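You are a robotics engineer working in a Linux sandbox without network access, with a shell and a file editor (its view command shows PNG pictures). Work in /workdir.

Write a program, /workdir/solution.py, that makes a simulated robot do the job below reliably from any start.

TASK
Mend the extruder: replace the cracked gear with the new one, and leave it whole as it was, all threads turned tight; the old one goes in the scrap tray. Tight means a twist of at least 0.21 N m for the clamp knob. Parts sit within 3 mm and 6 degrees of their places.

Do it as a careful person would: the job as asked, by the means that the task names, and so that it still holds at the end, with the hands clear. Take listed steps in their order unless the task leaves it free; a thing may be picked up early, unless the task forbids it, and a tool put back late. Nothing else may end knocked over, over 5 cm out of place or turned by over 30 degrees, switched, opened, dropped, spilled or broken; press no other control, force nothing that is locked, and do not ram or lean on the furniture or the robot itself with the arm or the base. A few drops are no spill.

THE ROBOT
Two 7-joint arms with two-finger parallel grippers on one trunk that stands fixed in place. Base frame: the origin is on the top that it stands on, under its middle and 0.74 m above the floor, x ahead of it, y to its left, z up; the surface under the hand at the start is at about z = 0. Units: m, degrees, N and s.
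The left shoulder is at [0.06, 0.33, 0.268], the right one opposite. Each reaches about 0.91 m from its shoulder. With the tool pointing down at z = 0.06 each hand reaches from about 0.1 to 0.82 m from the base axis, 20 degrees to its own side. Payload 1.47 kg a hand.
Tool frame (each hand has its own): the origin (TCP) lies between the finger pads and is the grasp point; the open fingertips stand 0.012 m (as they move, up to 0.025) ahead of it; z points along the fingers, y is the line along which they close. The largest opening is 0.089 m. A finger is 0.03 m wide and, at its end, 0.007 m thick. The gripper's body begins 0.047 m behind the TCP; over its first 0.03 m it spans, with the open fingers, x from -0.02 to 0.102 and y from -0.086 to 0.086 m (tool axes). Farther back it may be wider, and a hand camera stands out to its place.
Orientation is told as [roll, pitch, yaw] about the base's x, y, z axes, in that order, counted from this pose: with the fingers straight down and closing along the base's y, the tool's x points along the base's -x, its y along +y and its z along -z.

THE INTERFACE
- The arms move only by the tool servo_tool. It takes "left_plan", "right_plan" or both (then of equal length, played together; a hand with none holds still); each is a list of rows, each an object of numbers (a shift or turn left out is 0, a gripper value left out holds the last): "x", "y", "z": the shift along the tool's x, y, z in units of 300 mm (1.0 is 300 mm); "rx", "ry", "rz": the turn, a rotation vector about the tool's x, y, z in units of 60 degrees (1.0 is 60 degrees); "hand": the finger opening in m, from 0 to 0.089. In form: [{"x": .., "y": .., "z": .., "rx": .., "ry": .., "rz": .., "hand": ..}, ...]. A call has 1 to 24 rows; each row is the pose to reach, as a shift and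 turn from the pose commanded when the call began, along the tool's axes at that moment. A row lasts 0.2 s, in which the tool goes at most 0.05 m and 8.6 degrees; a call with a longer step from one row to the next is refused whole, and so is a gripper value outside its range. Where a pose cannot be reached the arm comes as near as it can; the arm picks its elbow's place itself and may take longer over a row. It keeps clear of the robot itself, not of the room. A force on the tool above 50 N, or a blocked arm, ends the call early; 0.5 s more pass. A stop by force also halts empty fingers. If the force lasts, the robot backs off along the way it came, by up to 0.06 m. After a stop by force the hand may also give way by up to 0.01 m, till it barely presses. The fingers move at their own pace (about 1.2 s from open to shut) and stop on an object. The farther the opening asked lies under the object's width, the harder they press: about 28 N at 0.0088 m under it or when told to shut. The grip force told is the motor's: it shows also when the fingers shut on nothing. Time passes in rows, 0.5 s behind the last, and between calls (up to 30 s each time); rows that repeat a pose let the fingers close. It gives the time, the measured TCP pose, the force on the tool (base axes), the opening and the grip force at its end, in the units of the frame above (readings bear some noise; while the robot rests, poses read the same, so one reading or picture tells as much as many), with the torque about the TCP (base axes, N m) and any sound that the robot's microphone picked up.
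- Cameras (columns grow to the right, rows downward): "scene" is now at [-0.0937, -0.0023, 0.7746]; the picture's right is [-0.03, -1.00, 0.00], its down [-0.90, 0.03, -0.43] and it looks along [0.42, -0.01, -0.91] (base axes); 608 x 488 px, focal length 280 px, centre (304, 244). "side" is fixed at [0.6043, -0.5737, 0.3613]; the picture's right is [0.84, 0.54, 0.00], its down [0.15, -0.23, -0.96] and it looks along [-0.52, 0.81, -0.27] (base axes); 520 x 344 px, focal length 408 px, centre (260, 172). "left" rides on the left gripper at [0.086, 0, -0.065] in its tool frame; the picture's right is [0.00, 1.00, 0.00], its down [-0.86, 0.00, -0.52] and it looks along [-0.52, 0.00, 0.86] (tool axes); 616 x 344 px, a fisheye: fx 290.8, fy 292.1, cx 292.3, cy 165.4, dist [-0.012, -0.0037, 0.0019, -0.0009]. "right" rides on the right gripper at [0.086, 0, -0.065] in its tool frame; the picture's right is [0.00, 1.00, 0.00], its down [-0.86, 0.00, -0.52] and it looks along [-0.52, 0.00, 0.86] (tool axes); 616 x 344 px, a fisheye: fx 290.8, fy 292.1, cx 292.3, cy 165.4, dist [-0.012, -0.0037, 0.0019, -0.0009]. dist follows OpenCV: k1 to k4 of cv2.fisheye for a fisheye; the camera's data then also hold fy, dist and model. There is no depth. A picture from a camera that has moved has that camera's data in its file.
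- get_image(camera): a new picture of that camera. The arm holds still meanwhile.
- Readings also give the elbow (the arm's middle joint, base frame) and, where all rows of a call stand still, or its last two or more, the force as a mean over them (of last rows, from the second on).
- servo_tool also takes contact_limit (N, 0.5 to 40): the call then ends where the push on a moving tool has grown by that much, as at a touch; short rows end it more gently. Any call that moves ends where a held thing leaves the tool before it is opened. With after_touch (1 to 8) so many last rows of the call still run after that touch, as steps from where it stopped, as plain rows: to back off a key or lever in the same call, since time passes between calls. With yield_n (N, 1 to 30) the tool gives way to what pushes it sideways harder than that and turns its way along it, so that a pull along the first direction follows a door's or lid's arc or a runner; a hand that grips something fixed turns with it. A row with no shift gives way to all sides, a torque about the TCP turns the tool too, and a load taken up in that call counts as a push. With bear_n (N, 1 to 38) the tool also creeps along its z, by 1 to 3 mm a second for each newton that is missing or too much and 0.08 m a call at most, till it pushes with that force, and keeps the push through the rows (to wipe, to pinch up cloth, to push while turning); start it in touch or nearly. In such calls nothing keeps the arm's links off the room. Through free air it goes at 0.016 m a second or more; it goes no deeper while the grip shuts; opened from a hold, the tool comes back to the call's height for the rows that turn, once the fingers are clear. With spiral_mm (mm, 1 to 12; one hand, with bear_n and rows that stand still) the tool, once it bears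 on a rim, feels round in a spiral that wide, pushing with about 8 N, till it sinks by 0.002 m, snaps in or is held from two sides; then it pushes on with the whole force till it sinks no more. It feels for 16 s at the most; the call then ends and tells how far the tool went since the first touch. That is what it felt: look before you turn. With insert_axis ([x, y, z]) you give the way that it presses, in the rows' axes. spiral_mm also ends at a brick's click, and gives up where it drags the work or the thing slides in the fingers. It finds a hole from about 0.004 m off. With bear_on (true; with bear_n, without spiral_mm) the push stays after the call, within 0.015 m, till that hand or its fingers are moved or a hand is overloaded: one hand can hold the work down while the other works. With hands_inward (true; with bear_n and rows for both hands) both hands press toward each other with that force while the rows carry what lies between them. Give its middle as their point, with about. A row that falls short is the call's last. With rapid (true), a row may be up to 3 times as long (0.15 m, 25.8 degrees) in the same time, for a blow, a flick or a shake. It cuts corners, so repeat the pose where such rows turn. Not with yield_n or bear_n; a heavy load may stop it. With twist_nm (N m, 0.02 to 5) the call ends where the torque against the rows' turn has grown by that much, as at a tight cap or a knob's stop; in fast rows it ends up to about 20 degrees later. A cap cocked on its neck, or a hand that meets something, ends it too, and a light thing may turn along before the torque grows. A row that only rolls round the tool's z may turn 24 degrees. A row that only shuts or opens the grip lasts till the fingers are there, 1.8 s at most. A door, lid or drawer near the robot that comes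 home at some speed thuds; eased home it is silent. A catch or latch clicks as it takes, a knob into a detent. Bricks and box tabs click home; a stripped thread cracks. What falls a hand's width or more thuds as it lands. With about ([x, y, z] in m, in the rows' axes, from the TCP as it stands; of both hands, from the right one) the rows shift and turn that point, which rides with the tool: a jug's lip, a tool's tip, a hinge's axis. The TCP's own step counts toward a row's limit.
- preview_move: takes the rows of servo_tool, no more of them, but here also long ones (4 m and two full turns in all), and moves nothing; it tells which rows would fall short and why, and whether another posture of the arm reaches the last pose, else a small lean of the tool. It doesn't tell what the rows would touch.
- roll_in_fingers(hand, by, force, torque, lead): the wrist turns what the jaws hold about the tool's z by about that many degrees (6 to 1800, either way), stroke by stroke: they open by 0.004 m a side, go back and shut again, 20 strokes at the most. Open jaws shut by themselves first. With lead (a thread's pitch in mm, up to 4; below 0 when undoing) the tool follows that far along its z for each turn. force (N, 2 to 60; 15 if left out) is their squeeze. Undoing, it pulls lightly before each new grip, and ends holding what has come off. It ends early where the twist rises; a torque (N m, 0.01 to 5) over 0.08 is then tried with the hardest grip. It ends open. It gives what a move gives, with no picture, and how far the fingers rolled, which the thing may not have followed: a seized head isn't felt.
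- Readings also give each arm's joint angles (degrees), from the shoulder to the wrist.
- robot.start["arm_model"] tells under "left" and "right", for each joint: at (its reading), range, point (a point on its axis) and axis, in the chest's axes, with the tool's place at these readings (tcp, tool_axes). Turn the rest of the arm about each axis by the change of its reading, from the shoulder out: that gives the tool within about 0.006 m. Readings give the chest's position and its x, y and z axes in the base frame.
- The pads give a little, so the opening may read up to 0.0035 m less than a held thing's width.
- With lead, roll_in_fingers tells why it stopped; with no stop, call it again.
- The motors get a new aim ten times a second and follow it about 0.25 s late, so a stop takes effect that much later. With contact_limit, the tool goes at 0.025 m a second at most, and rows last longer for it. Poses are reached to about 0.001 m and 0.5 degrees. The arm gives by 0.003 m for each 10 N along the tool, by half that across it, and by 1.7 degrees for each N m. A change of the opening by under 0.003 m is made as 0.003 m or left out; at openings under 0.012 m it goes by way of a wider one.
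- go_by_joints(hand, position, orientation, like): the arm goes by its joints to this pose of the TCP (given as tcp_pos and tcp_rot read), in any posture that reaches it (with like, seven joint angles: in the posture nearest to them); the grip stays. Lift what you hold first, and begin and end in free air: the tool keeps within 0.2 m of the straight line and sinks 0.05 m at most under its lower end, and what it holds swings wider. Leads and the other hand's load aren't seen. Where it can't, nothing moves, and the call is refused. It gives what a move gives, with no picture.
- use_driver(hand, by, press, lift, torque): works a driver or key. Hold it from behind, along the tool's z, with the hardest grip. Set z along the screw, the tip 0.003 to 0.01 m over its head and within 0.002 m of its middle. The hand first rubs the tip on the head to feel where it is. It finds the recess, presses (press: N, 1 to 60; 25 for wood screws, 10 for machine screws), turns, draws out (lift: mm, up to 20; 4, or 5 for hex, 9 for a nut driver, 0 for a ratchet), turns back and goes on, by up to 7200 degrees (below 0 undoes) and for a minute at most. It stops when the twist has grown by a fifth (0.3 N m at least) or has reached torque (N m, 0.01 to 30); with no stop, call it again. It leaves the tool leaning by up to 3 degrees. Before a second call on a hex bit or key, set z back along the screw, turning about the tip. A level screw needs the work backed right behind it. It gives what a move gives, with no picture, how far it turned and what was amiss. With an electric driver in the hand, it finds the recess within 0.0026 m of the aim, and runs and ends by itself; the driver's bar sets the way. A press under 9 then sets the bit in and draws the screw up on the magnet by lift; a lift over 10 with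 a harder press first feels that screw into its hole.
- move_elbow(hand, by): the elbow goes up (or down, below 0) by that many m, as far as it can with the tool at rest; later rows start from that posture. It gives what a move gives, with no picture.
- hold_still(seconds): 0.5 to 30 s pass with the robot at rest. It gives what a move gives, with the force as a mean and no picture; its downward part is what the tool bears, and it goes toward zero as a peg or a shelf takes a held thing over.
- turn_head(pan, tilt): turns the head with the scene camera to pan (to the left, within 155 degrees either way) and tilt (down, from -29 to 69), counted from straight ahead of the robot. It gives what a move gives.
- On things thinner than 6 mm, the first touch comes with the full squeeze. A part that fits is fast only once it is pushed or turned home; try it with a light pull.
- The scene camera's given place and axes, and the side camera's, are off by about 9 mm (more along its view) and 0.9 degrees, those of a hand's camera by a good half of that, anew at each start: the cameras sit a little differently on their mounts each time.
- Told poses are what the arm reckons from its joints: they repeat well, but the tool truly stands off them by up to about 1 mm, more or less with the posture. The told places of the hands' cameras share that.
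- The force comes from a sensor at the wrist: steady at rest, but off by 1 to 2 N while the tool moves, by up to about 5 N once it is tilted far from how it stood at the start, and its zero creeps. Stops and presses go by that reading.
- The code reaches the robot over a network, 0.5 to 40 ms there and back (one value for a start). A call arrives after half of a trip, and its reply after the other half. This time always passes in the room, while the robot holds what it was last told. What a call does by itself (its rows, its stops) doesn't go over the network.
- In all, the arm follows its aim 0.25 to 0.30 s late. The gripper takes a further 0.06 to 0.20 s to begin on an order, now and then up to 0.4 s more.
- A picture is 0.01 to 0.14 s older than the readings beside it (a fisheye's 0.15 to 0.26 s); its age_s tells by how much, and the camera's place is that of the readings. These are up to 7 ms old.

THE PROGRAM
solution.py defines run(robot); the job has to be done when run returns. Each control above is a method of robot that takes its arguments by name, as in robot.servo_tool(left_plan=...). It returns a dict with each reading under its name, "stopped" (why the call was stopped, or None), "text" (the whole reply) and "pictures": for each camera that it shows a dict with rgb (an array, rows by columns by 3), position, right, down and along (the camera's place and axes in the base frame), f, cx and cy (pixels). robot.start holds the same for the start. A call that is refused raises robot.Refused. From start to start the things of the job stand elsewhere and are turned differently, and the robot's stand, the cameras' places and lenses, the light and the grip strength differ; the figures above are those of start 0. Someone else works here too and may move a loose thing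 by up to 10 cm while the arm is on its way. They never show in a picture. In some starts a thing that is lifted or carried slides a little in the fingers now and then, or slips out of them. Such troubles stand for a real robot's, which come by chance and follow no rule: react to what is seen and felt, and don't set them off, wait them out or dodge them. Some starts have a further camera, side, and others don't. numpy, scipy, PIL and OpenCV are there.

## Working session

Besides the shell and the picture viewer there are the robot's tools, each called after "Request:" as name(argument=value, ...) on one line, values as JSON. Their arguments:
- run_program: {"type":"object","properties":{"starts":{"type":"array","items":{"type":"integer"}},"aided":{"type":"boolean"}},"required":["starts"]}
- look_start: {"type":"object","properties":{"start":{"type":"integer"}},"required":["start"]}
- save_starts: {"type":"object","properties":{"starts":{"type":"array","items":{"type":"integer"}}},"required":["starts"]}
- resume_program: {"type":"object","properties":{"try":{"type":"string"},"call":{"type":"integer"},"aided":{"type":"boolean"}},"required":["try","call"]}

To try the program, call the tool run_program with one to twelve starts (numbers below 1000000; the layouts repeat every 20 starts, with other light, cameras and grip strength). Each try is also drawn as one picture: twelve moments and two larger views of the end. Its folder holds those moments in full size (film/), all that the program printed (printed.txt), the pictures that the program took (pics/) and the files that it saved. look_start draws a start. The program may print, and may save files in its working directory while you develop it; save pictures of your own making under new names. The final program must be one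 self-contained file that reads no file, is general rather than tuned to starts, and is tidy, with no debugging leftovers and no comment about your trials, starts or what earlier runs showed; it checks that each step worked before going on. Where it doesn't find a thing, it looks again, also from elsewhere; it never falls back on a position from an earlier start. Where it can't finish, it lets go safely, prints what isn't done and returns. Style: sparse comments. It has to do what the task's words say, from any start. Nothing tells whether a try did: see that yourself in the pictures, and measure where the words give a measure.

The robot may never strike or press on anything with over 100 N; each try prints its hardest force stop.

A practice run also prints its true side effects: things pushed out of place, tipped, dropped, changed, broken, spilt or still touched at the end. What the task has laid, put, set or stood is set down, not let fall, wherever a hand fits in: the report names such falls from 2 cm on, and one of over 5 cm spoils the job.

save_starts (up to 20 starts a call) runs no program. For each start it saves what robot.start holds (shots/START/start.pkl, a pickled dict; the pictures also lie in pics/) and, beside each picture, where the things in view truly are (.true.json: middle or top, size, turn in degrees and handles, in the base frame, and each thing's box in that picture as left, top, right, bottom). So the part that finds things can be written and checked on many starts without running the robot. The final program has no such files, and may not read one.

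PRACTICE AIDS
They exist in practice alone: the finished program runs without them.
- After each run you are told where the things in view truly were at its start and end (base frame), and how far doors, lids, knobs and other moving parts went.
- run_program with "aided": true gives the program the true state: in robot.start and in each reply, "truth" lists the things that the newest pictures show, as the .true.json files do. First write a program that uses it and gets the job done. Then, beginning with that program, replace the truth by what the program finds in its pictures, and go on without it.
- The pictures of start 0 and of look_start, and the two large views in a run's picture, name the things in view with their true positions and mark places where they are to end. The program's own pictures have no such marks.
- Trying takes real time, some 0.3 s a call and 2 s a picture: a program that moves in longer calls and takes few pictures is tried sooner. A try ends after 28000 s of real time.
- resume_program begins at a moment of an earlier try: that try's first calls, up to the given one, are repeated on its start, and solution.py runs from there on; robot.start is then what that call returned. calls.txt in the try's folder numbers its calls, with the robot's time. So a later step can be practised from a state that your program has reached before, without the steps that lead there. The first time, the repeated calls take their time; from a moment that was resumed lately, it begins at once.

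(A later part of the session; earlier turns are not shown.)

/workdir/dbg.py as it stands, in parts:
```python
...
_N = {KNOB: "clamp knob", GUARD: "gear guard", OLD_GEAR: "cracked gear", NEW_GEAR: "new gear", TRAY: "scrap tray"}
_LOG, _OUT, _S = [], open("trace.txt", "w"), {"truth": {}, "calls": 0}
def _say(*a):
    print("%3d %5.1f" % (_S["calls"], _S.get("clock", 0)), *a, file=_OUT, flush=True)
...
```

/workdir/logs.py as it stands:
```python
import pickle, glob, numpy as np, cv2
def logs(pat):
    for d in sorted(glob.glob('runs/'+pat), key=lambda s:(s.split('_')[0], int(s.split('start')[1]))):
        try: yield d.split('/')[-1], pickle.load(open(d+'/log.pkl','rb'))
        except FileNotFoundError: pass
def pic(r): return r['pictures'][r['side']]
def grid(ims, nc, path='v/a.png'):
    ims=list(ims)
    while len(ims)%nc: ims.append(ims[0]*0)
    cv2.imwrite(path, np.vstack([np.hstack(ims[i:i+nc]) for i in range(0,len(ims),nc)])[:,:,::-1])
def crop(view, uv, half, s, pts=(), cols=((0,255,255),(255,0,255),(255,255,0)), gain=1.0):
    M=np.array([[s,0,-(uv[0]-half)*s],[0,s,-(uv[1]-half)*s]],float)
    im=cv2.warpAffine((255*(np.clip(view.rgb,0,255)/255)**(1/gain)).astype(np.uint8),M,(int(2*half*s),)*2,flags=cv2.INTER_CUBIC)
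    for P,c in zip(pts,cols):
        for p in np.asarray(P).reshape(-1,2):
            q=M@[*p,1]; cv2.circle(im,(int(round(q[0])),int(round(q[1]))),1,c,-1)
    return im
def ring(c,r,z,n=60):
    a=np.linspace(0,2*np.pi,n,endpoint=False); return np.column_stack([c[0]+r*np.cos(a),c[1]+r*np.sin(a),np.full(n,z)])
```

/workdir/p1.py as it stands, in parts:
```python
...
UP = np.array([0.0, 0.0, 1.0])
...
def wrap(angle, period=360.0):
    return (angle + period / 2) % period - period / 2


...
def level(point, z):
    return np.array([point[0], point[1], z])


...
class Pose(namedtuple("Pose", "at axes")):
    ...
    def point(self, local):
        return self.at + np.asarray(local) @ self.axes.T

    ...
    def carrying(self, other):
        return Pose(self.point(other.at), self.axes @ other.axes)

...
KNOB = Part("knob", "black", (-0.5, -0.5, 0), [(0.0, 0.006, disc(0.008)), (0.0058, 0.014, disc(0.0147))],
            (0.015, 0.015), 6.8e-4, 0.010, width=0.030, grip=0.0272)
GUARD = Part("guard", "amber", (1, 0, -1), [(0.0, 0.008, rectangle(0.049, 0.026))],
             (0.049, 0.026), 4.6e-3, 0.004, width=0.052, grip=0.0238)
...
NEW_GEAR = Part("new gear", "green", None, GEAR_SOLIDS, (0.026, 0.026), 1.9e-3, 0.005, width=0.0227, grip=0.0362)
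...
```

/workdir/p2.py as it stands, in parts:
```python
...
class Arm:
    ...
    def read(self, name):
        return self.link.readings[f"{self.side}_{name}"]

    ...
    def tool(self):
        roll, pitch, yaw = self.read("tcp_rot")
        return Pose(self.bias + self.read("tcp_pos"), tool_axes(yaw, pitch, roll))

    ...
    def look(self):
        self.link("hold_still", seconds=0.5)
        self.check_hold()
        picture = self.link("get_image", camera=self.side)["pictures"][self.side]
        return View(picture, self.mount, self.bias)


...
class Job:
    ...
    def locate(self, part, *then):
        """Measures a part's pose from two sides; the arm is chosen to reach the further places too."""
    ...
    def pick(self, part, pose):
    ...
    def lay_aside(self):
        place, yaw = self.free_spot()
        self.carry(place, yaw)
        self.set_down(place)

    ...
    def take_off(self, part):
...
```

Request:
run_program(starts=[2,6,7,17,16,0,13,14,15,18], aided=true)

```text
start 2: the program ran to its end; ended at 586 s after 399 calls; force stops 0; side effects: none; picture: runs/025_start2/film.png
truly, at the start (base frame, m): new gear middle [0.176, -0.201, 0.012], turned -35.0 degrees; gear guard middle [0.22, -0.011, 0.088], turned -90.0 degrees; clamp knob middle [0.22, -0.032, 0.099], turned -90.0 degrees; cracked gear middle [0.22, -0.032, 0.072], turned -82.0 degrees; scrap top [0.23, 0.18, 0.004], turned -90.0 degrees; scrap tray middle [0.23, 0.18, 0.014], turned -90.0 degrees; wireless module middle [0.275, -0.36, 0.007], turned -84.0 degrees; stepper driver middle [0.21, -0.365, 0.012], turned 90.0 degrees; stepper driver middle [0.27, -0.425, 0.012], turned -78.0 degrees
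truly, at the end (base frame, m): new gear middle [0.22, -0.032, 0.072], turned -38.0 degrees; gear guard middle [0.22, -0.011, 0.088], turned -90.0 degrees; clamp knob middle [0.22, -0.032, 0.099], turned 96.0 degrees; cracked gear middle [0.229, 0.179, 0.016], turned -81.0 degrees; scrap top [0.23, 0.18, 0.004], turned -90.0 degrees; scrap tray middle [0.23, 0.18, 0.014], turned -90.0 degrees; stepper driver middle [0.21, -0.365, 0.012], turned 90.0 degrees; wireless module middle [0.275, -0.36, 0.007], turned -84.0 degrees; stepper driver middle [0.15, -0.365, 0.012], turned 0.0 degrees; stepper driver middle [0.21, -0.425, 0.012], turned -98.0 degrees; stepper driver middle [0.27, -0.425, 0.012], turned -78.0 degrees; stepper driver middle [0.15, -0.425, 0.012], turned -90.0 degrees
The extruder is mended.

start 6: the program ran to its end; ended at 642 s after 408 calls; force stops 0; side effects: none; picture: runs/025_start6/film.png
truly, at the start (base frame, m): new gear middle [0.252, -0.201, 0.012], turned -70.0 degrees; gear guard middle [0.22, -0.061, 0.088], turned -90.0 degrees; clamp knob middle [0.22, -0.082, 0.099], turned -90.0 degrees; cracked gear middle [0.22, -0.082, 0.072], turned -82.0 degrees; scrap top [0.23, 0.13, 0.004], turned -90.0 degrees; wireless module middle [0.275, -0.41, 0.007], turned -84.0 degrees; stepper driver middle [0.27, -0.475, 0.012], turned -78.0 degrees; scrap tray middle [0.23, 0.13, 0.014], turned -90.0 degrees; stepper driver middle [0.21, -0.415, 0.012], turned 90.0 degrees; stepper driver middle [0.21, -0.475, 0.012], turned -98.0 degrees; leaflet middle [0.499, -0.66, 0.133], turned -90.0 degrees; stepper driver middle [0.15, -0.415, 0.012], turned 0.0 degrees; stepper driver middle [0.15, -0.475, 0.012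], turned -90.0 degrees
truly, at the end (base frame, m): new gear middle [0.22, -0.082, 0.072], turned -66.0 degrees; gear guard middle [0.22, -0.061, 0.088], turned -90.0 degrees; clamp knob middle [0.22, -0.082, 0.099], turned 13.0 degrees; cracked gear middle [0.229, 0.132, 0.016], turned -78.0 degrees; scrap top [0.23, 0.13, 0.004], turned -90.0 degrees; scrap tray middle [0.23, 0.13, 0.014], turned -90.0 degrees; stepper driver middle [0.21, -0.415, 0.012], turned 90.0 degrees; wireless module middle [0.275, -0.41, 0.007], turned -84.0 degrees; stepper driver middle [0.15, -0.415, 0.012], turned 0.0 degrees; stepper driver middle [0.21, -0.475, 0.012], turned -98.0 degrees; stepper driver middle [0.27, -0.475, 0.012], turned -78.0 degrees; stepper driver middle [0.15, -0.475, 0.012], turned -90.0 degrees
The extruder is mended.

start 7: the program ran to its end; ended at 601 s after 408 calls; force stops 0; side effects: none; picture: runs/025_start7/film.png
truly, at the start (base frame, m): new gear middle [0.439, 0.0, 0.012], turned -104.0 degrees; gear guard middle [0.32, -0.111, 0.088], turned -90.0 degrees; clamp knob middle [0.32, -0.132, 0.099], turned -90.0 degrees; cracked gear middle [0.32, -0.132, 0.072], turned -82.0 degrees; scrap top [0.33, 0.08, 0.004], turned -90.0 degrees; scrap tray middle [0.33, 0.08, 0.014], turned -90.0 degrees; wireless module middle [0.375, -0.46, 0.007], turned -84.0 degrees; stepper driver middle [0.31, -0.465, 0.012], turned 90.0 degrees; stepper driver middle [0.25, -0.465, 0.012], turned 0.0 degrees; stepper driver middle [0.37, -0.525, 0.012], turned -78.0 degrees; stepper driver middle [0.31, -0.525, 0.012], turned -98.0 degrees; stepper driver middle [0.25, -0.525, 0.012], turned -90.0 degrees
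truly, at the end (base frame, m): new gear middle [0.32, -0.132, 0.072], turned -99.0 degrees; gear guard middle [0.321, -0.111, 0.088], turned -90.0 degrees; clamp knob middle [0.32, -0.132, 0.099], turned 30.0 degrees; cracked gear middle [0.33, 0.08, 0.016], turned -86.0 degrees; scrap top [0.33, 0.08, 0.004], turned -90.0 degrees; scrap tray middle [0.33, 0.08, 0.014], turned -90.0 degrees; stepper driver middle [0.31, -0.465, 0.012], turned 90.0 degrees; wireless module middle [0.375, -0.46, 0.007], turned -84.0 degrees; stepper driver middle [0.25, -0.465, 0.012], turned 0.0 degrees; stepper driver middle [0.31, -0.525, 0.012], turned -98.0 degrees; stepper driver middle [0.37, -0.525, 0.012], turned -78.0 degrees; stepper driver middle [0.25, -0.525, 0.012], turned -90.0 degrees
The extruder is mended.

start 17: the program ran to its end; ended at 575 s after 401 calls; force stops 0; side effects: none; picture: runs/025_start17/film.png
truly, at the start (base frame, m): new gear middle [0.221, -0.234, 0.012], turned 90.0 degrees; gear guard middle [0.22, -0.011, 0.088], turned -90.0 degrees; clamp knob middle [0.22, -0.032, 0.099], turned -90.0 degrees; cracked gear middle [0.22, -0.032, 0.072], turned -82.0 degrees; scrap top [0.23, 0.18, 0.004], turned -90.0 degrees; scrap tray middle [0.23, 0.18, 0.014], turned -90.0 degrees; wireless module middle [0.275, -0.36, 0.007], turned -84.0 degrees; stepper driver middle [0.21, -0.365, 0.012], turned 90.0 degrees; stepper driver middle [0.27, -0.425, 0.012], turned -78.0 degrees; stepper driver middle [0.15, -0.365, 0.012], turned 0.0 degrees; stepper driver middle [0.21, -0.425, 0.012], turned -98.0 degrees
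truly, at the end (base frame, m): new gear middle [0.22, -0.032, 0.072], turned 83.0 degrees; gear guard middle [0.22, -0.011, 0.088], turned -90.0 degrees; clamp knob middle [0.22, -0.032, 0.099], turned 31.0 degrees; cracked gear middle [0.231, 0.179, 0.016], turned -82.0 degrees; scrap top [0.23, 0.18, 0.004], turned -90.0 degrees; scrap tray middle [0.23, 0.18, 0.014], turned -90.0 degrees; stepper driver middle [0.21, -0.365, 0.012], turned 90.0 degrees; wireless module middle [0.275, -0.36, 0.007], turned -84.0 degrees; stepper driver middle [0.15, -0.365, 0.012], turned 0.0 degrees; stepper driver middle [0.21, -0.425, 0.012], turned -98.0 degrees; stepper driver middle [0.27, -0.425, 0.012], turned -78.0 degrees; stepper driver middle [0.15, -0.425, 0.012], turned -90.0 degrees
The extruder is mended.

start 16: the program ran to its end; ended at 690 s after 436 calls; force stops 0; side effects: none; picture: runs/025_start16/film.png
truly, at the start (base frame, m): new gear middle [0.121, 0.026, 0.012], turned -116.0 degrees; gear guard middle [0.32, -0.061, 0.088], turned -90.0 degrees; clamp knob middle [0.32, -0.082, 0.099], turned -90.0 degrees; cracked gear middle [0.32, -0.082, 0.072], turned -82.0 degrees; scrap top [0.33, 0.13, 0.004], turned -90.0 degrees; scrap tray middle [0.33, 0.13, 0.014], turned -90.0 degrees
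truly, at the end (base frame, m): new gear middle [0.32, -0.082, 0.072], turned -112.0 degrees; gear guard middle [0.32, -0.06, 0.088], turned -90.0 degrees; clamp knob middle [0.32, -0.082, 0.099], turned 71.0 degrees; cracked gear middle [0.328, 0.131, 0.016], turned -84.0 degrees; scrap top [0.33, 0.13, 0.004], turned -90.0 degrees; scrap tray middle [0.33, 0.13, 0.014], turned -90.0 degrees; stepper driver middle [0.31, -0.415, 0.012], turned 90.0 degrees; wireless module middle [0.375, -0.41, 0.007], turned -84.0 degrees; stepper driver middle [0.25, -0.415, 0.012], turned 0.0 degrees; stepper driver middle [0.31, -0.475, 0.012], turned -98.0 degrees; stepper driver middle [0.37, -0.475, 0.012], turned -78.0 degrees; stepper driver middle [0.25, -0.475, 0.012], turned -90.0 degrees
Trying again: the guard is no longer where it was
The extruder is mended.

start 0: the program ran to its end; ended at 559 s after 390 calls; force stops 0; side effects: none; picture: runs/025_start0/film.png
truly, at the start (base frame, m): new gear middle [0.21, -0.185, 0.012], turned 141.0 degrees; gear guard middle [0.27, 0.039, 0.088], turned -90.0 degrees; clamp knob middle [0.27, 0.018, 0.099], turned -90.0 degrees; cracked gear middle [0.27, 0.018, 0.072], turned -82.0 degrees; scrap top [0.28, 0.23, 0.004], turned -90.0 degrees; scrap tray middle [0.28, 0.23, 0.014], turned -90.0 degrees; wireless module middle [0.325, -0.31, 0.007], turned -84.0 degrees; stepper driver middle [0.26, -0.315, 0.012], turned 90.0 degrees; stepper driver middle [0.32, -0.375, 0.012], turned -78.0 degrees; stepper driver middle [0.2, -0.315, 0.012], turned 0.0 degrees; stepper driver middle [0.26, -0.375, 0.012], turned -98.0 degrees
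truly, at the end (base frame, m): new gear middle [0.27, 0.018, 0.072], turned 142.0 degrees; gear guard middle [0.27, 0.039, 0.088], turned -90.0 degrees; clamp knob middle [0.27, 0.018, 0.099], turned 29.0 degrees; cracked gear middle [0.281, 0.229, 0.016], turned -84.0 degrees; scrap top [0.28, 0.23, 0.004], turned -90.0 degrees; scrap tray middle [0.28, 0.23, 0.014], turned -90.0 degrees; stepper driver middle [0.26, -0.315, 0.012], turned 90.0 degrees; wireless module middle [0.325, -0.31, 0.007], turned -84.0 degrees; stepper driver middle [0.2, -0.315, 0.012], turned 0.0 degrees; stepper driver middle [0.26, -0.375, 0.012], turned -98.0 degrees; stepper driver middle [0.32, -0.375, 0.012], turned -78.0 degrees; stepper driver middle [0.2, -0.375, 0.012], turned -90.0 degrees
The extruder is mended.

start 13: the program ran to its end; ended at 567 s after 392 calls; force stops 0; side effects: none; picture: runs/025_start13/film.png
truly, at the start (base frame, m): new gear middle [0.195, 0.026, 0.012], turned -26.0 degrees; gear guard middle [0.32, 0.089, 0.088], turned -90.0 degrees; clamp knob middle [0.32, 0.068, 0.099], turned -90.0 degrees; cracked gear middle [0.32, 0.068, 0.072], turned -82.0 degrees; scrap top [0.33, 0.28, 0.004], turned -90.0 degrees; scrap tray middle [0.33, 0.28, 0.014], turned -90.0 degrees; wireless module middle [0.375, -0.26, 0.007], turned -84.0 degrees
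truly, at the end (base frame, m): new gear middle [0.32, 0.068, 0.072], turned -39.0 degrees; gear guard middle [0.32, 0.088, 0.088], turned -90.0 degrees; clamp knob middle [0.32, 0.068, 0.099], turned 97.0 degrees; cracked gear middle [0.33, 0.279, 0.016], turned -85.0 degrees; scrap top [0.33, 0.28, 0.004], turned -90.0 degrees; scrap tray middle [0.33, 0.28, 0.014], turned -90.0 degrees; stepper driver middle [0.31, -0.265, 0.012], turned 90.0 degrees; wireless module middle [0.375, -0.26, 0.007], turned -84.0 degrees; stepper driver middle [0.25, -0.265, 0.012], turned 0.0 degrees; stepper driver middle [0.31, -0.325, 0.012], turned -98.0 degrees; stepper driver middle [0.37, -0.325, 0.012], turned -78.0 degrees; stepper driver middle [0.25, -0.325, 0.012], turned -90.0 degrees
The extruder is mended.

start 14: the program ran to its end; ended at 718 s after 473 calls; force stops 0; side effects: none; picture: runs/025_start14/film.png
truly, at the start (base frame, m): new gear middle [0.267, -0.219, 0.012], turned -50.0 degrees; gear guard middle [0.32, -0.061, 0.088], turned -90.0 degrees; clamp knob middle [0.32, -0.082, 0.099], turned -90.0 degrees; cracked gear middle [0.32, -0.082, 0.072], turned -82.0 degrees; scrap top [0.33, 0.13, 0.004], turned -90.0 degrees; scrap tray middle [0.33, 0.13, 0.014], turned -90.0 degrees; wireless module middle [0.375, -0.41, 0.007], turned -84.0 degrees; stepper driver middle [0.31, -0.415, 0.012], turned 90.0 degrees; stepper driver middle [0.37, -0.475, 0.012], turned -78.0 degrees; stepper driver middle [0.25, -0.415, 0.012], turned 0.0 degrees; stepper driver middle [0.31, -0.475, 0.012], turned -98.0 degrees
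truly, at the end (base frame, m): new gear middle [0.32, -0.082, 0.072], turned -52.0 degrees; gear guard middle [0.32, -0.061, 0.088], turned -91.0 degrees; clamp knob middle [0.32, -0.082, 0.099], turned 81.0 degrees; cracked gear middle [0.33, 0.131, 0.016], turned -79.0 degrees; scrap top [0.33, 0.13, 0.004], turned -90.0 degrees; scrap tray middle [0.33, 0.13, 0.014], turned -90.0 degrees; stepper driver middle [0.31, -0.415, 0.012], turned 90.0 degrees; wireless module middle [0.375, -0.41, 0.007], turned -84.0 degrees; stepper driver middle [0.25, -0.415, 0.012], turned 0.0 degrees; stepper driver middle [0.31, -0.475, 0.012], turned -98.0 degrees; stepper driver middle [0.37, -0.475, 0.012], turned -78.0 degrees; stepper driver middle [0.25, -0.475, 0.012], turned -90.0 degrees
Trying again: the guard left the fingers
Trying again: the guard left the fingers
Trying again: the guard left the fingers
The extruder is mended.

start 15: the program ran to its end; ended at 587 s after 397 calls; force stops 0; side effects: none; picture: runs/025_start15/film.png
truly, at the start (base frame, m): new gear middle [0.39, 0.06, 0.012], turned 98.0 degrees; gear guard middle [0.27, -0.011, 0.088], turned -90.0 degrees; clamp knob middle [0.27, -0.032, 0.099], turned -90.0 degrees; cracked gear middle [0.27, -0.032, 0.072], turned -82.0 degrees; scrap top [0.28, 0.18, 0.004], turned -90.0 degrees; scrap tray middle [0.28, 0.18, 0.014], turned -90.0 degrees; wireless module middle [0.325, -0.36, 0.007], turned -84.0 degrees
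truly, at the end (base frame, m): new gear middle [0.27, -0.032, 0.072], turned 98.0 degrees; gear guard middle [0.27, -0.011, 0.088], turned -90.0 degrees; clamp knob middle [0.27, -0.032, 0.099], turned 93.0 degrees; cracked gear middle [0.28, 0.18, 0.016], turned -81.0 degrees; scrap top [0.28, 0.18, 0.004], turned -90.0 degrees; scrap tray middle [0.28, 0.18, 0.014], turned -90.0 degrees; stepper driver middle [0.26, -0.365, 0.012], turned 90.0 degrees; wireless module middle [0.325, -0.36, 0.007], turned -84.0 degrees; stepper driver middle [0.2, -0.365, 0.012], turned 0.0 degrees; stepper driver middle [0.26, -0.425, 0.012], turned -98.0 degrees; stepper driver middle [0.32, -0.425, 0.012], turned -78.0 degrees; stepper driver middle [0.2, -0.425, 0.012], turned -90.0 degrees
The extruder is mended.

start 18: the program ran to its end; ended at 590 s after 413 calls; force stops 0; side effects: none; picture: runs/025_start18/film.png
truly, at the start (base frame, m): new gear middle [0.391, -0.209, 0.012], turned 69.0 degrees; gear guard middle [0.32, -0.061, 0.088], turned -90.0 degrees; clamp knob middle [0.32, -0.082, 0.099], turned -90.0 degrees; cracked gear middle [0.32, -0.082, 0.072], turned -82.0 degrees; scrap top [0.33, 0.13, 0.004], turned -90.0 degrees; scrap tray middle [0.33, 0.13, 0.014], turned -90.0 degrees; stepper driver middle [0.31, -0.415, 0.012], turned 90.0 degrees; wireless module middle [0.375, -0.41, 0.007], turned -84.0 degrees; stepper driver middle [0.25, -0.415, 0.012], turned 0.0 degrees
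truly, at the end (base frame, m): new gear middle [0.32, -0.082, 0.072], turned 66.0 degrees; gear guard middle [0.401, -0.007, 0.004], turned -73.0 degrees; clamp knob middle [0.206, 0.002, 0.007], turned 90.0 degrees; cracked gear middle [0.33, 0.129, 0.016], turned -82.0 degrees; scrap top [0.33, 0.13, 0.004], turned -90.0 degrees; scrap tray middle [0.33, 0.13, 0.014], turned -90.0 degrees; wireless module middle [0.375, -0.41, 0.007], turned -84.0 degrees
Trying again: the guard left the fingers
Trying again: the fingers met something over the guard
Trying again: the fingers met something over the guard
Trying again: the fingers met something over the guard
Trying again: the fingers met something over the guard
Trying again: the fingers met something over the guard
Trying again: the fingers met something over the guard
Trying again: the fingers met something over the guard
Trying again: the fingers met something over the guard
Stopped: the fingers met something over the guard. Not done: put the guard back; screw the knob on tight.
```

```bash
cd /workdir; grep -v "knob z\|park" runs/025_start14/trace.txt | cut -c1-190 | sed -n 6,44p; echo; grep -v "knob z\|park" runs/025_start18/trace.txt | cut -c1-190 | sed -n 18,40p; grep -h "elbow out" runs/025_start*/trace.txt; grep -h park runs/025_start{2,6}/trace.txt
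```

```text
131 182.8 inspect left 1.19 guard at [319.8 -61.4  84.3] yaw 90.0 lean 0.0 | err [-0.2 -0.4  0.3] yaw 180.0 tilt 0
141 198.1 grip 0.0521 26.9 [ 0.1  0.1 23.9] yaw 90 0.87 guard at [319.7 -61.3  83.9] yaw 90.0 lean 0.0 | err [-0.3 -0.3 -0.1] yaw -180.0 tilt 0
148 211.8 let go at [194.6 -95.9  23.8]
157 220.7 inspect left 1.45 guard at [194.6 -96.5  -0.2] yaw 29.9 lean 0.0 | err [-0.4 -0.5 -0.2] yaw 179.9 tilt 0
165 228.3 inspect left 0.75 cracked gear at [319.5 -82.4  61.2] yaw 82.7 lean 0.0 | err [-0.5 -0.4  0.6] yaw -0.3 tilt 0
175 244.5 grip 0.0229 27.9 [-0.2  0.3 36.7] yaw 92 0.75 cracked gear at [319.8 -82.6  61.2] yaw 82.5 lean 0.0 | err [-0.2 -0.6  0.6] yaw -0.5 tilt 0
186 263.8 let go at [329.9 129.8  41.7]
195 272.6 inspect left 0.72 cracked gear at [329.1 130.    3.9] yaw 85.4 lean 0.0 | err [-0.9 -1.  -0.7] yaw -0.6 tilt 0
203 279.6 inspect left 1.31 scrap tray at [329.9 130.1  -1. ] yaw 90.0 lean 0.0 | err [-0.1  0.1 -1. ] yaw 180.0 tilt 0
211 288.9 inspect left 1.03 new gear at [ 266.1 -219.7    1. ] yaw -5.4 lean 0.0 | err [-0.9 -0.7  0.4] yaw -0.4 tilt 0
221 302.8 grip 0.0229 28.5 [-0.6 -0.3 37. ] yaw 101 1.07 new gear at [ 266.  -219.6    0.9] yaw -5.4 lean 0.0 | err [-1.  -0.6  0.3] yaw -0.4 tilt 0
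226 307.4 hold [-1.  -0.2 38.2] 0.69 new gear at [319.  -81.9 116.6] yaw -7.4 lean 0.9 | err [ 0.   0.2 -1. ] yaw -0.4 tilt 0
229 314.4    bear -> [319.7 -83.3 105.1] [0.1, 0.5, 0.2]
230 318.4    bear -> [319.9 -85.1  96.6] [-1.0, 1.8, 6.6]
231 320.0 let go at [319.9 -85.1  96.6]
240 328.8 inspect left 0.9 new gear at [319.3 -82.5  61. ] yaw 80.8 lean 0.0 | err [-0.7 -0.5  0.4] yaw -0.2 tilt 0
248 336.8 inspect left 1.52 guard at [194.8 -96.6  -0.4] yaw 29.9 lean 0.0 | err [-0.2 -0.6 -0.4] yaw 179.9 tilt 0
258 350.5 grip 0.0521 27.4 [-0.1 -0.  23.5] yaw 30 1.13 guard at [195.1 -96.   -0.1] yaw 29.8 lean 0.0 | err [ 0.1  0.  -0.1] yaw 179.8 tilt 0
259 352.0 STOP servo_tool stopped in row 3 (left hand): the held thing left the tool; the commanded pose is now the measured one
259 352.0 HITCH the guard left the fingers ['carry', 'rise', 'g', 'play', 'check_hold']
270 363.8 inspect left 1.6 guard at [199.1 -92.4  -0.3] yaw 24.3 lean 0.0 | err [ 0.1 -0.4 -0.3] yaw -179.7 tilt 0
280 377.6 grip 0.0521 27.7 [-0.3 -0.2 24.5] yaw 24 1.17 guard at [199.2 -92.1  -0. ] yaw 24.4 lean 0.0 | err [ 0.2 -0.1 -0. ] yaw -179.6 tilt 0
282 381.1 STOP servo_tool stopped in row 9 (left hand): the held thing left the tool; the commanded pose is now the measured one
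282 381.1 HITCH the guard left the fingers ['carry', 'move', 'g', 'play', 'check_hold']
293 392.4 inspect left 1.14 guard at [197.9 -50.6   0. ] yaw 75.4 lean 0.0 | err [-1.1 41.4  0. ] yaw -128.6 tilt 0
305 417.8 grip 0.0521 27.0 [-0.2  0.3 23.9] yaw 75 1.17 guard at [197.8 -50.1   0.3] yaw 75.4 lean 0.0 | err [-1.2 41.9  0.3] yaw -128.6 tilt 0
306 419.0 STOP servo_tool stopped in row 3 (left hand): the held thing left the tool; the commanded pose is now the measured one
306 419.0 HITCH the guard left the fingers ['carry', 'rise', 'g', 'play', 'check_hold']
317 429.9 inspect left 1.07 guard at [194.3 -48.2  -0.2] yaw 71.2 lean 0.0 | err [-0.7 -0.2 -0.2] yaw -179.8 tilt 180
329 455.2 grip 0.0521 27.4 [-0.3 -0.  23.8] yaw 71 1.17 guard at [194.5 -48.1   0. ] yaw 71.2 lean 0.0 | err [-0.5 -0.1  0. ] yaw -179.8 tilt 180
334 460.9 hold [-0.6  0.2 23.8] 0.9 guard at [319.9 -60.9 118.6] yaw 89.7 lean 0.5 | err [-0.1  0.1 -0.4] yaw 179.7 tilt 180
337 467.4 let go at [320.  -61.8 107.4]
346 475.7 inspect left 1.44 guard at [319.8 -61.7  84. ] yaw 89.7 lean 0.0 | err [-0.2 -0.7  0. ] yaw 179.7 tilt 180
354 483.6 inspect left 1.25 knob at [457.8  17.5  -0.9] yaw -99.8 lean 0.0 | err [-0.2 -0.5 -0.9] yaw 1.2 tilt 0
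364 497.1 grip 0.0295 27.5 [-0.3  0.  27.6] yaw 162 0.97 knob at [457.5  17.3  -1. ] yaw -99.8 lean 0.0 | err [-0.5 -0.7 -1. ] yaw 1.2 tilt 0
369 501.6 hold [-0.4  0.4 26.4] 1.15 knob at [319.5 -82.5 119. ] yaw -99.9 lean 0.5 | err [-0.4 -0.5 -0. ] yaw 1.1 tilt 0
374 512.4 let go at [318.7 -81.8 125.3]
383 520.6 inspect left 1.22 knob at [319.8 -82.5  98.1] yaw 90.1 lean 0.0 | err [-0.2 -0.5 -0.9] yaw 7.1 tilt 0
450 669.4    rolled 360.0

226 292.2 grip 0.0229 27.8 [-0.4 -0.3 36.3] yaw -110 0.81 new gear at [ 389.3 -209.8    0.9] yaw -6.2 lean 0.0 | err [-1.7 -0.8  0.3] yaw -0.2 tilt 0
231 296.4 hold [-1.2 -0.2 37.4] 0.51 new gear at [317.9 -83.8 116.9] yaw -6.3 lean 1.2 | err [-2.2 -2.1 -0.7] yaw -0.3 tilt 0
234 303.3    bear -> [319.4 -82.2 109.6] [-0.3, -0.8, 0.3]
235 307.2    bear -> [319.3 -81.2  96.1] [-1.3, 0.2, 4.6]
236 308.8 let go at [319.3 -81.2  96.1]
245 317.2 inspect right 0.77 new gear at [318.2 -82.8  61.2] yaw 80.8 lean 0.0 | err [-1.8 -0.8  0.6] yaw -0.2 tilt 0
253 325.5 inspect right 1.3 guard at [398.8  -7.4  -0. ] yaw 106.6 lean 0.0 | err [-2.2 -0.4 -0. ] yaw 179.6 tilt 0
264 349.1 HITCH the fingers met something over the guard ['run', 'persist', '<lambda>', 'put_on', 'pick']
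274 359.7 inspect right 1.36 guard at [398.7  -7.5  -0.3] yaw 106.6 lean 0.0 | err [-2.3 -0.5 -0.3] yaw 179.6 tilt 0
285 383.0 HITCH the fingers met something over the guard ['run', 'persist', '<lambda>', 'put_on', 'pick']
295 393.4 inspect right 1.3 guard at [399.1  -7.5   0.1] yaw 106.5 lean 0.0 | err [-1.9 -0.5  0.1] yaw 179.5 tilt 0
306 416.9 HITCH the fingers met something over the guard ['run', 'persist', '<lambda>', 'put_on', 'pick']
316 427.2 inspect right 1.35 guard at [398.7  -7.6  -0. ] yaw 106.5 lean 0.0 | err [-2.3 -0.6 -0. ] yaw 179.5 tilt 0
327 450.9 HITCH the fingers met something over the guard ['run', 'persist', '<lambda>', 'put_on', 'pick']
337 461.4 inspect right 1.34 guard at [398.8  -7.4  -0. ] yaw 106.5 lean 0.0 | err [-2.2 -0.4 -0. ] yaw 179.5 tilt 0
348 485.1 HITCH the fingers met something over the guard ['run', 'persist', '<lambda>', 'put_on', 'pick']
358 495.8 inspect right 1.31 guard at [399.   -7.5  -0.1] yaw 106.5 lean 0.0 | err [-2.  -0.5 -0.1] yaw 179.5 tilt 0
369 519.3 HITCH the fingers met something over the guard ['run', 'persist', '<lambda>', 'put_on', 'pick']
379 529.6 inspect right 1.34 guard at [398.8  -7.5   0.1] yaw 106.5 lean 0.0 | err [-2.2 -0.5  0.1] yaw 179.5 tilt 0
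390 553.1 HITCH the fingers met something over the guard ['run', 'persist', '<lambda>', 'put_on', 'pick']
400 563.6 inspect right 1.33 guard at [398.7  -7.6  -0.2] yaw 106.6 lean 0.0 | err [-2.3 -0.6 -0.2] yaw 179.6 tilt 0
411 587.0 HITCH the fingers met something over the guard ['run', 'persist', '<lambda>', 'put_on', 'pick']
413 589.8 elbow out 0.34 0.3761 back -0.0099
390 558.8 elbow out 0.378 0.3401 back 0.0281
392 566.6 elbow out 0.4111 0.3512 back -0.0659
473 717.6 elbow out 0.393 0.3571 back -0.016
397 587.1 elbow out 0.3311 0.3701 back 0.0039
436 689.7 elbow out 0.342 0.3961 back 0.0041
401 575.2 elbow out 0.36 0.4009 back -0.051
413 589.8 elbow out 0.34 0.3761 back -0.0099
399 586.1 elbow out 0.359 0.4021 back -0.0378
408 641.7 elbow out 0.3451 0.4291 back -0.1001
408 600.7 elbow out 0.3678 0.388 back -0.071
  1   2.6 park left [96.1, -0.5, -95.3, 58.2, -0.5, 121.5, -89.6]
  2   5.0 park right [97.8, -0.5, -97.1, 58.1, -0.5, 121.6, -89.5]
  5   7.1 park left [96.7, -1.2, -95.0, 58.2, -1.2, 121.6, -89.1]
 19  29.1 park right [97.1, -1.7, -94.2, 58.1, -2.3, 121.8, -88.0]
159 225.8 park left [82.5, 0.8, -83.9, 58.3, 1.0, 121.6, -90.8]
206 287.9 park right [83.9, 0.4, -84.6, 58.3, 0.6, 121.6, -90.5]
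  1   2.9 park left [90.0, -0.7, -89.0, 58.4, -0.6, 121.6, -89.4]
  2   5.6 park right [100.7, -0.4, -100.0, 58.2, -0.6, 121.6, -89.5]
  5   7.7 park left [90.2, -0.7, -89.3, 58.5, -0.5, 121.6, -89.5]
 19  28.5 park right [97.7, -0.8, -96.4, 58.2, -0.9, 121.6, -89.3]
159 221.3 park left [90.7, -0.7, -89.7, 58.4, -0.8, 121.5, -89.5]
206 282.3 park right [85.0, 0.0, -85.2, 58.2, 0.2, 121.6, -90.1]
```

```bash
cd /workdir && grep -v "knob z\|park" runs/025_start18/trace.txt | cut -c1-220 | sed -n 1,17p; sed -n 253,266p runs/025_start18/calls.txt; python3 - <<'EOF'
from logs import *
L=dict(logs('025_start18'))['025_start18']
es=[e for e in L if 249<=e['call']<=264]
print([(e['call'],e['read']['right_tcp_pos'],e['read']['right_tcp_rot'],e['read']['right_opening']) for e in es])
grid([e['pic']['rgb'] for e in es],2)
EOF
grep -h " hold" runs/025_start*/trace.txt | awk '{print $4,$5,$6,$7,$8,$9,$10}' | sort -k5 | column -c 200
```

```text
 17  24.4 calib left [ 1.56  0.48 -5.17  0.04 -0.06  0.29] [1.25 1.05] knob at [319.9 -82.4  92. ] yaw 89.9 lean 0.0 | err [-0.1 -0.4  0. ] yaw -0.1 tilt 0 guard at [319.9 -61.   84. ] yaw 89.6 lean 0.0 | err [-0.1  0.  
 31  44.0 calib right [ 3.57  1.76 -5.3  -0.22 -0.32 -0.26] [1.26 1.01] knob at [318.4 -82.8  92. ] yaw 89.7 lean 0.0 | err [-1.6 -0.8  0. ] yaw -0.3 tilt 0 guard at [318.4 -61.6  84. ] yaw 89.8 lean 0.0 | err [-1.6 -0.6
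 39  50.7 inspect right 1.22 knob at [318.4 -82.9  91.5] yaw 89.7 lean 0.0 | err [-1.6 -0.9 -0.5] yaw -0.3 tilt 0
114 162.9 let go at [204.7   1.3  28. ]
123 171.4 inspect right 1.23 knob at [205.2   0.6  -1.6] yaw -99.6 lean 0.0 | err [-0.8 -1.4 -1.6] yaw 5.4 tilt 0
131 178.7 inspect right 1.3 guard at [318.4 -62.   84.2] yaw 89.9 lean 0.0 | err [-1.6 -1.   0.2] yaw 179.9 tilt 0
141 193.2 grip 0.0521 26.8 [ 0.  -0.2 24.4] yaw -90 1.18 guard at [318.6 -61.9  84.2] yaw 89.9 lean 0.0 | err [-1.4 -0.9  0.2] yaw 179.9 tilt 0
143 196.6 STOP servo_tool stopped in row 1 (right hand): the held thing left the tool; the commanded pose is now the measured one
143 196.6 HITCH the guard left the fingers ['carry', 'rise', 'g', 'play', 'check_hold']
154 207.9 inspect right 0.12 ('MISS', 'guard', array([ 0.319, -0.062,  0.084]), array([ 0.39745247, -0.0068053 ,  0.        ]), {'name': 'gear guard', 'centre': [0.401, -0.007, 0.004], 'size': [0.098, 0.052, 0.008], 'yaw
162 215.1 inspect right 1.23 guard at [398.6  -8.   -0.1] yaw 106.5 lean 0.0 | err [-2.4 -1.  -0.1] yaw 179.5 tilt 0
170 221.9 inspect right 0.57 cracked gear at [318.1 -82.9  60.8] yaw 83.5 lean 0.0 | err [-1.9 -0.9  0.2] yaw 0.5 tilt 0
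180 237.6 grip 0.0229 27.6 [ 0.3 -0.7 36.6] yaw -96 0.55 cracked gear at [318.  -82.9  60.8] yaw 83.4 lean 0.0 | err [-2.  -0.9  0.2] yaw 0.4 tilt 0
191 255.5 let go at [329.1 127.5  40.2]
200 264.1 inspect right 0.83 cracked gear at [327.9 127.5   5.2] yaw 83.1 lean 0.0 | err [-2.1 -1.5  0.6] yaw 0.1 tilt 0
208 270.8 inspect right 1.25 scrap tray at [328.1 128.8  -1.8] yaw 89.8 lean 0.0 | err [-1.9 -1.2 -1.8] yaw 179.8 tilt 0
216 279.4 inspect right 0.84 new gear at [ 389.4 -209.4    1. ] yaw -6.2 lean 0.0 | err [-1.6 -0.4  0.4] yaw -0.2 tilt 0
253 325.5 s get_image
254 326.7 s servo_tool
255 330.5 s go_by_joints
256 331.2 s servo_tool
257 332.4 s servo_tool
258 337.7 s servo_tool
259 343.1 s servo_tool
260 344.2 s servo_tool
261 345.2 s hold_still
262 345.2 s get_image
263 346.0 s servo_tool
264 349.1 s servo_tool
265 350.6 s hold_still
266 351.9 s servo_tool
[(250, [0.3986, -0.0085, 0.1601], [0.0, 0.1, -141.4], 0.0888), (253, [0.3983, -0.0078, 0.1596], [0.0, 0.1, 128.5], 0.0888), (262, [0.3987, -0.0075, 0.0591], [-0.1, 0.1, -73.6], 0.0699)]bash: column: command not found
```

View /workdir/v/a.png

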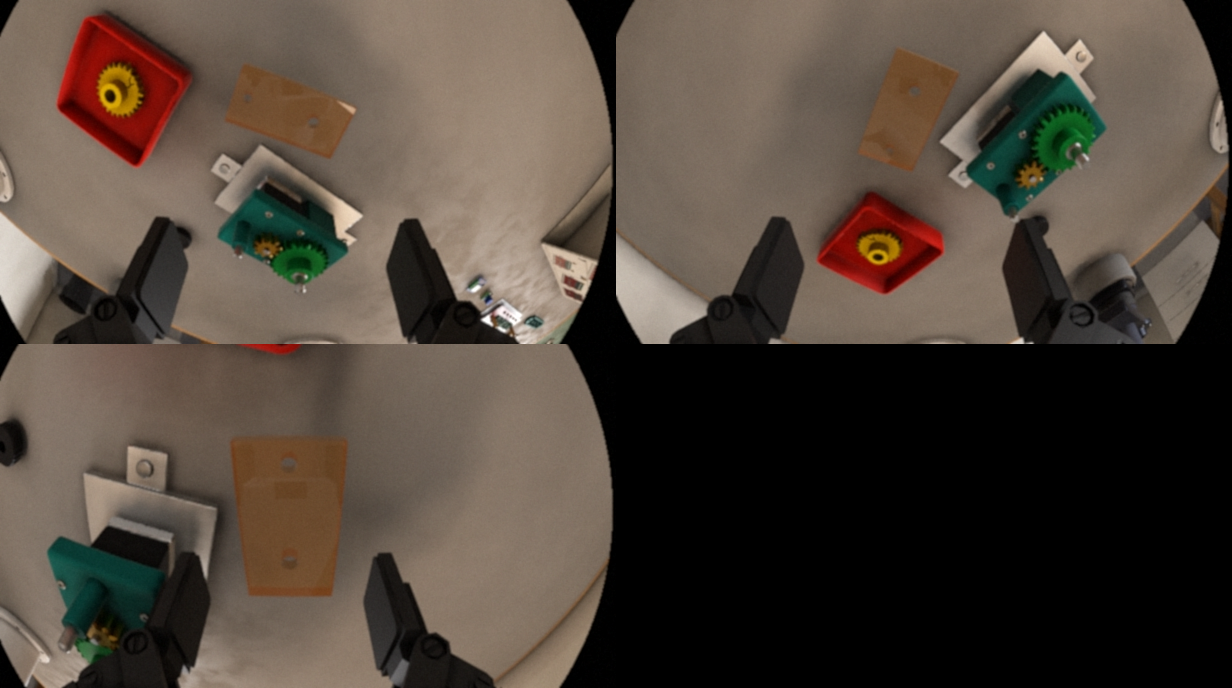

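```bash
cd /workdir && cat > exp1.py <<'EOF'


_sd = Job.set_down
def _set_down(self, place):
    arm = self.arm
    arm.look()
    o = _S["truth"].get(_N[arm.part]); exp = arm.tool.carrying(arm.held)
    e = (np.array(o["centre"]) - exp.point(UP * arm.part.height / 2)) @ arm.tool.axes * 1000
    _say("SLIDE", arm.part.name.replace(" ", "_"), e.round(1), "tilt", o["tilt"], "dyaw %.1f" % wrap(o["yaw"] - exp.yaw, 15 if arm.part.round else 180), arm.read("opening"), arm.read("finger_force"))
    _sd(self, place)
Job.set_down = _set_down
def _steps(self):
    def cycle(part):
        self.pick(part, self.locate(part) if _S.pop("lost", 0) or part not in _S.setdefault("seen", set()) else self.where[part]); _S["seen"].add(part)
        self.lay_aside(); return True
    def safe(part):
        try: return cycle(part)
        except Hitch: _S["lost"] = 1; raise
    return [("a", self.find_extruder), ("b", lambda: self.take_off(KNOB)), ("c", lambda: self.take_off(GUARD))] + [("x", lambda p=p: safe(p)) for k in range(7) for p in (NEW_GEAR, GUARD, KNOB)]
Job.steps = _steps
import random
_fs = Job.free_spot
def _free(self):
    old = self.fixed
    self.fixed = np.vstack([old, level(self.arm.at, 0.01)])
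    try: return _fs(self)
    finally: self.fixed = old
Job.free_spot = _free
EOF
cat p1.py p2.py dbg.py exp1.py > solution.py
```

```text
(no output)
```

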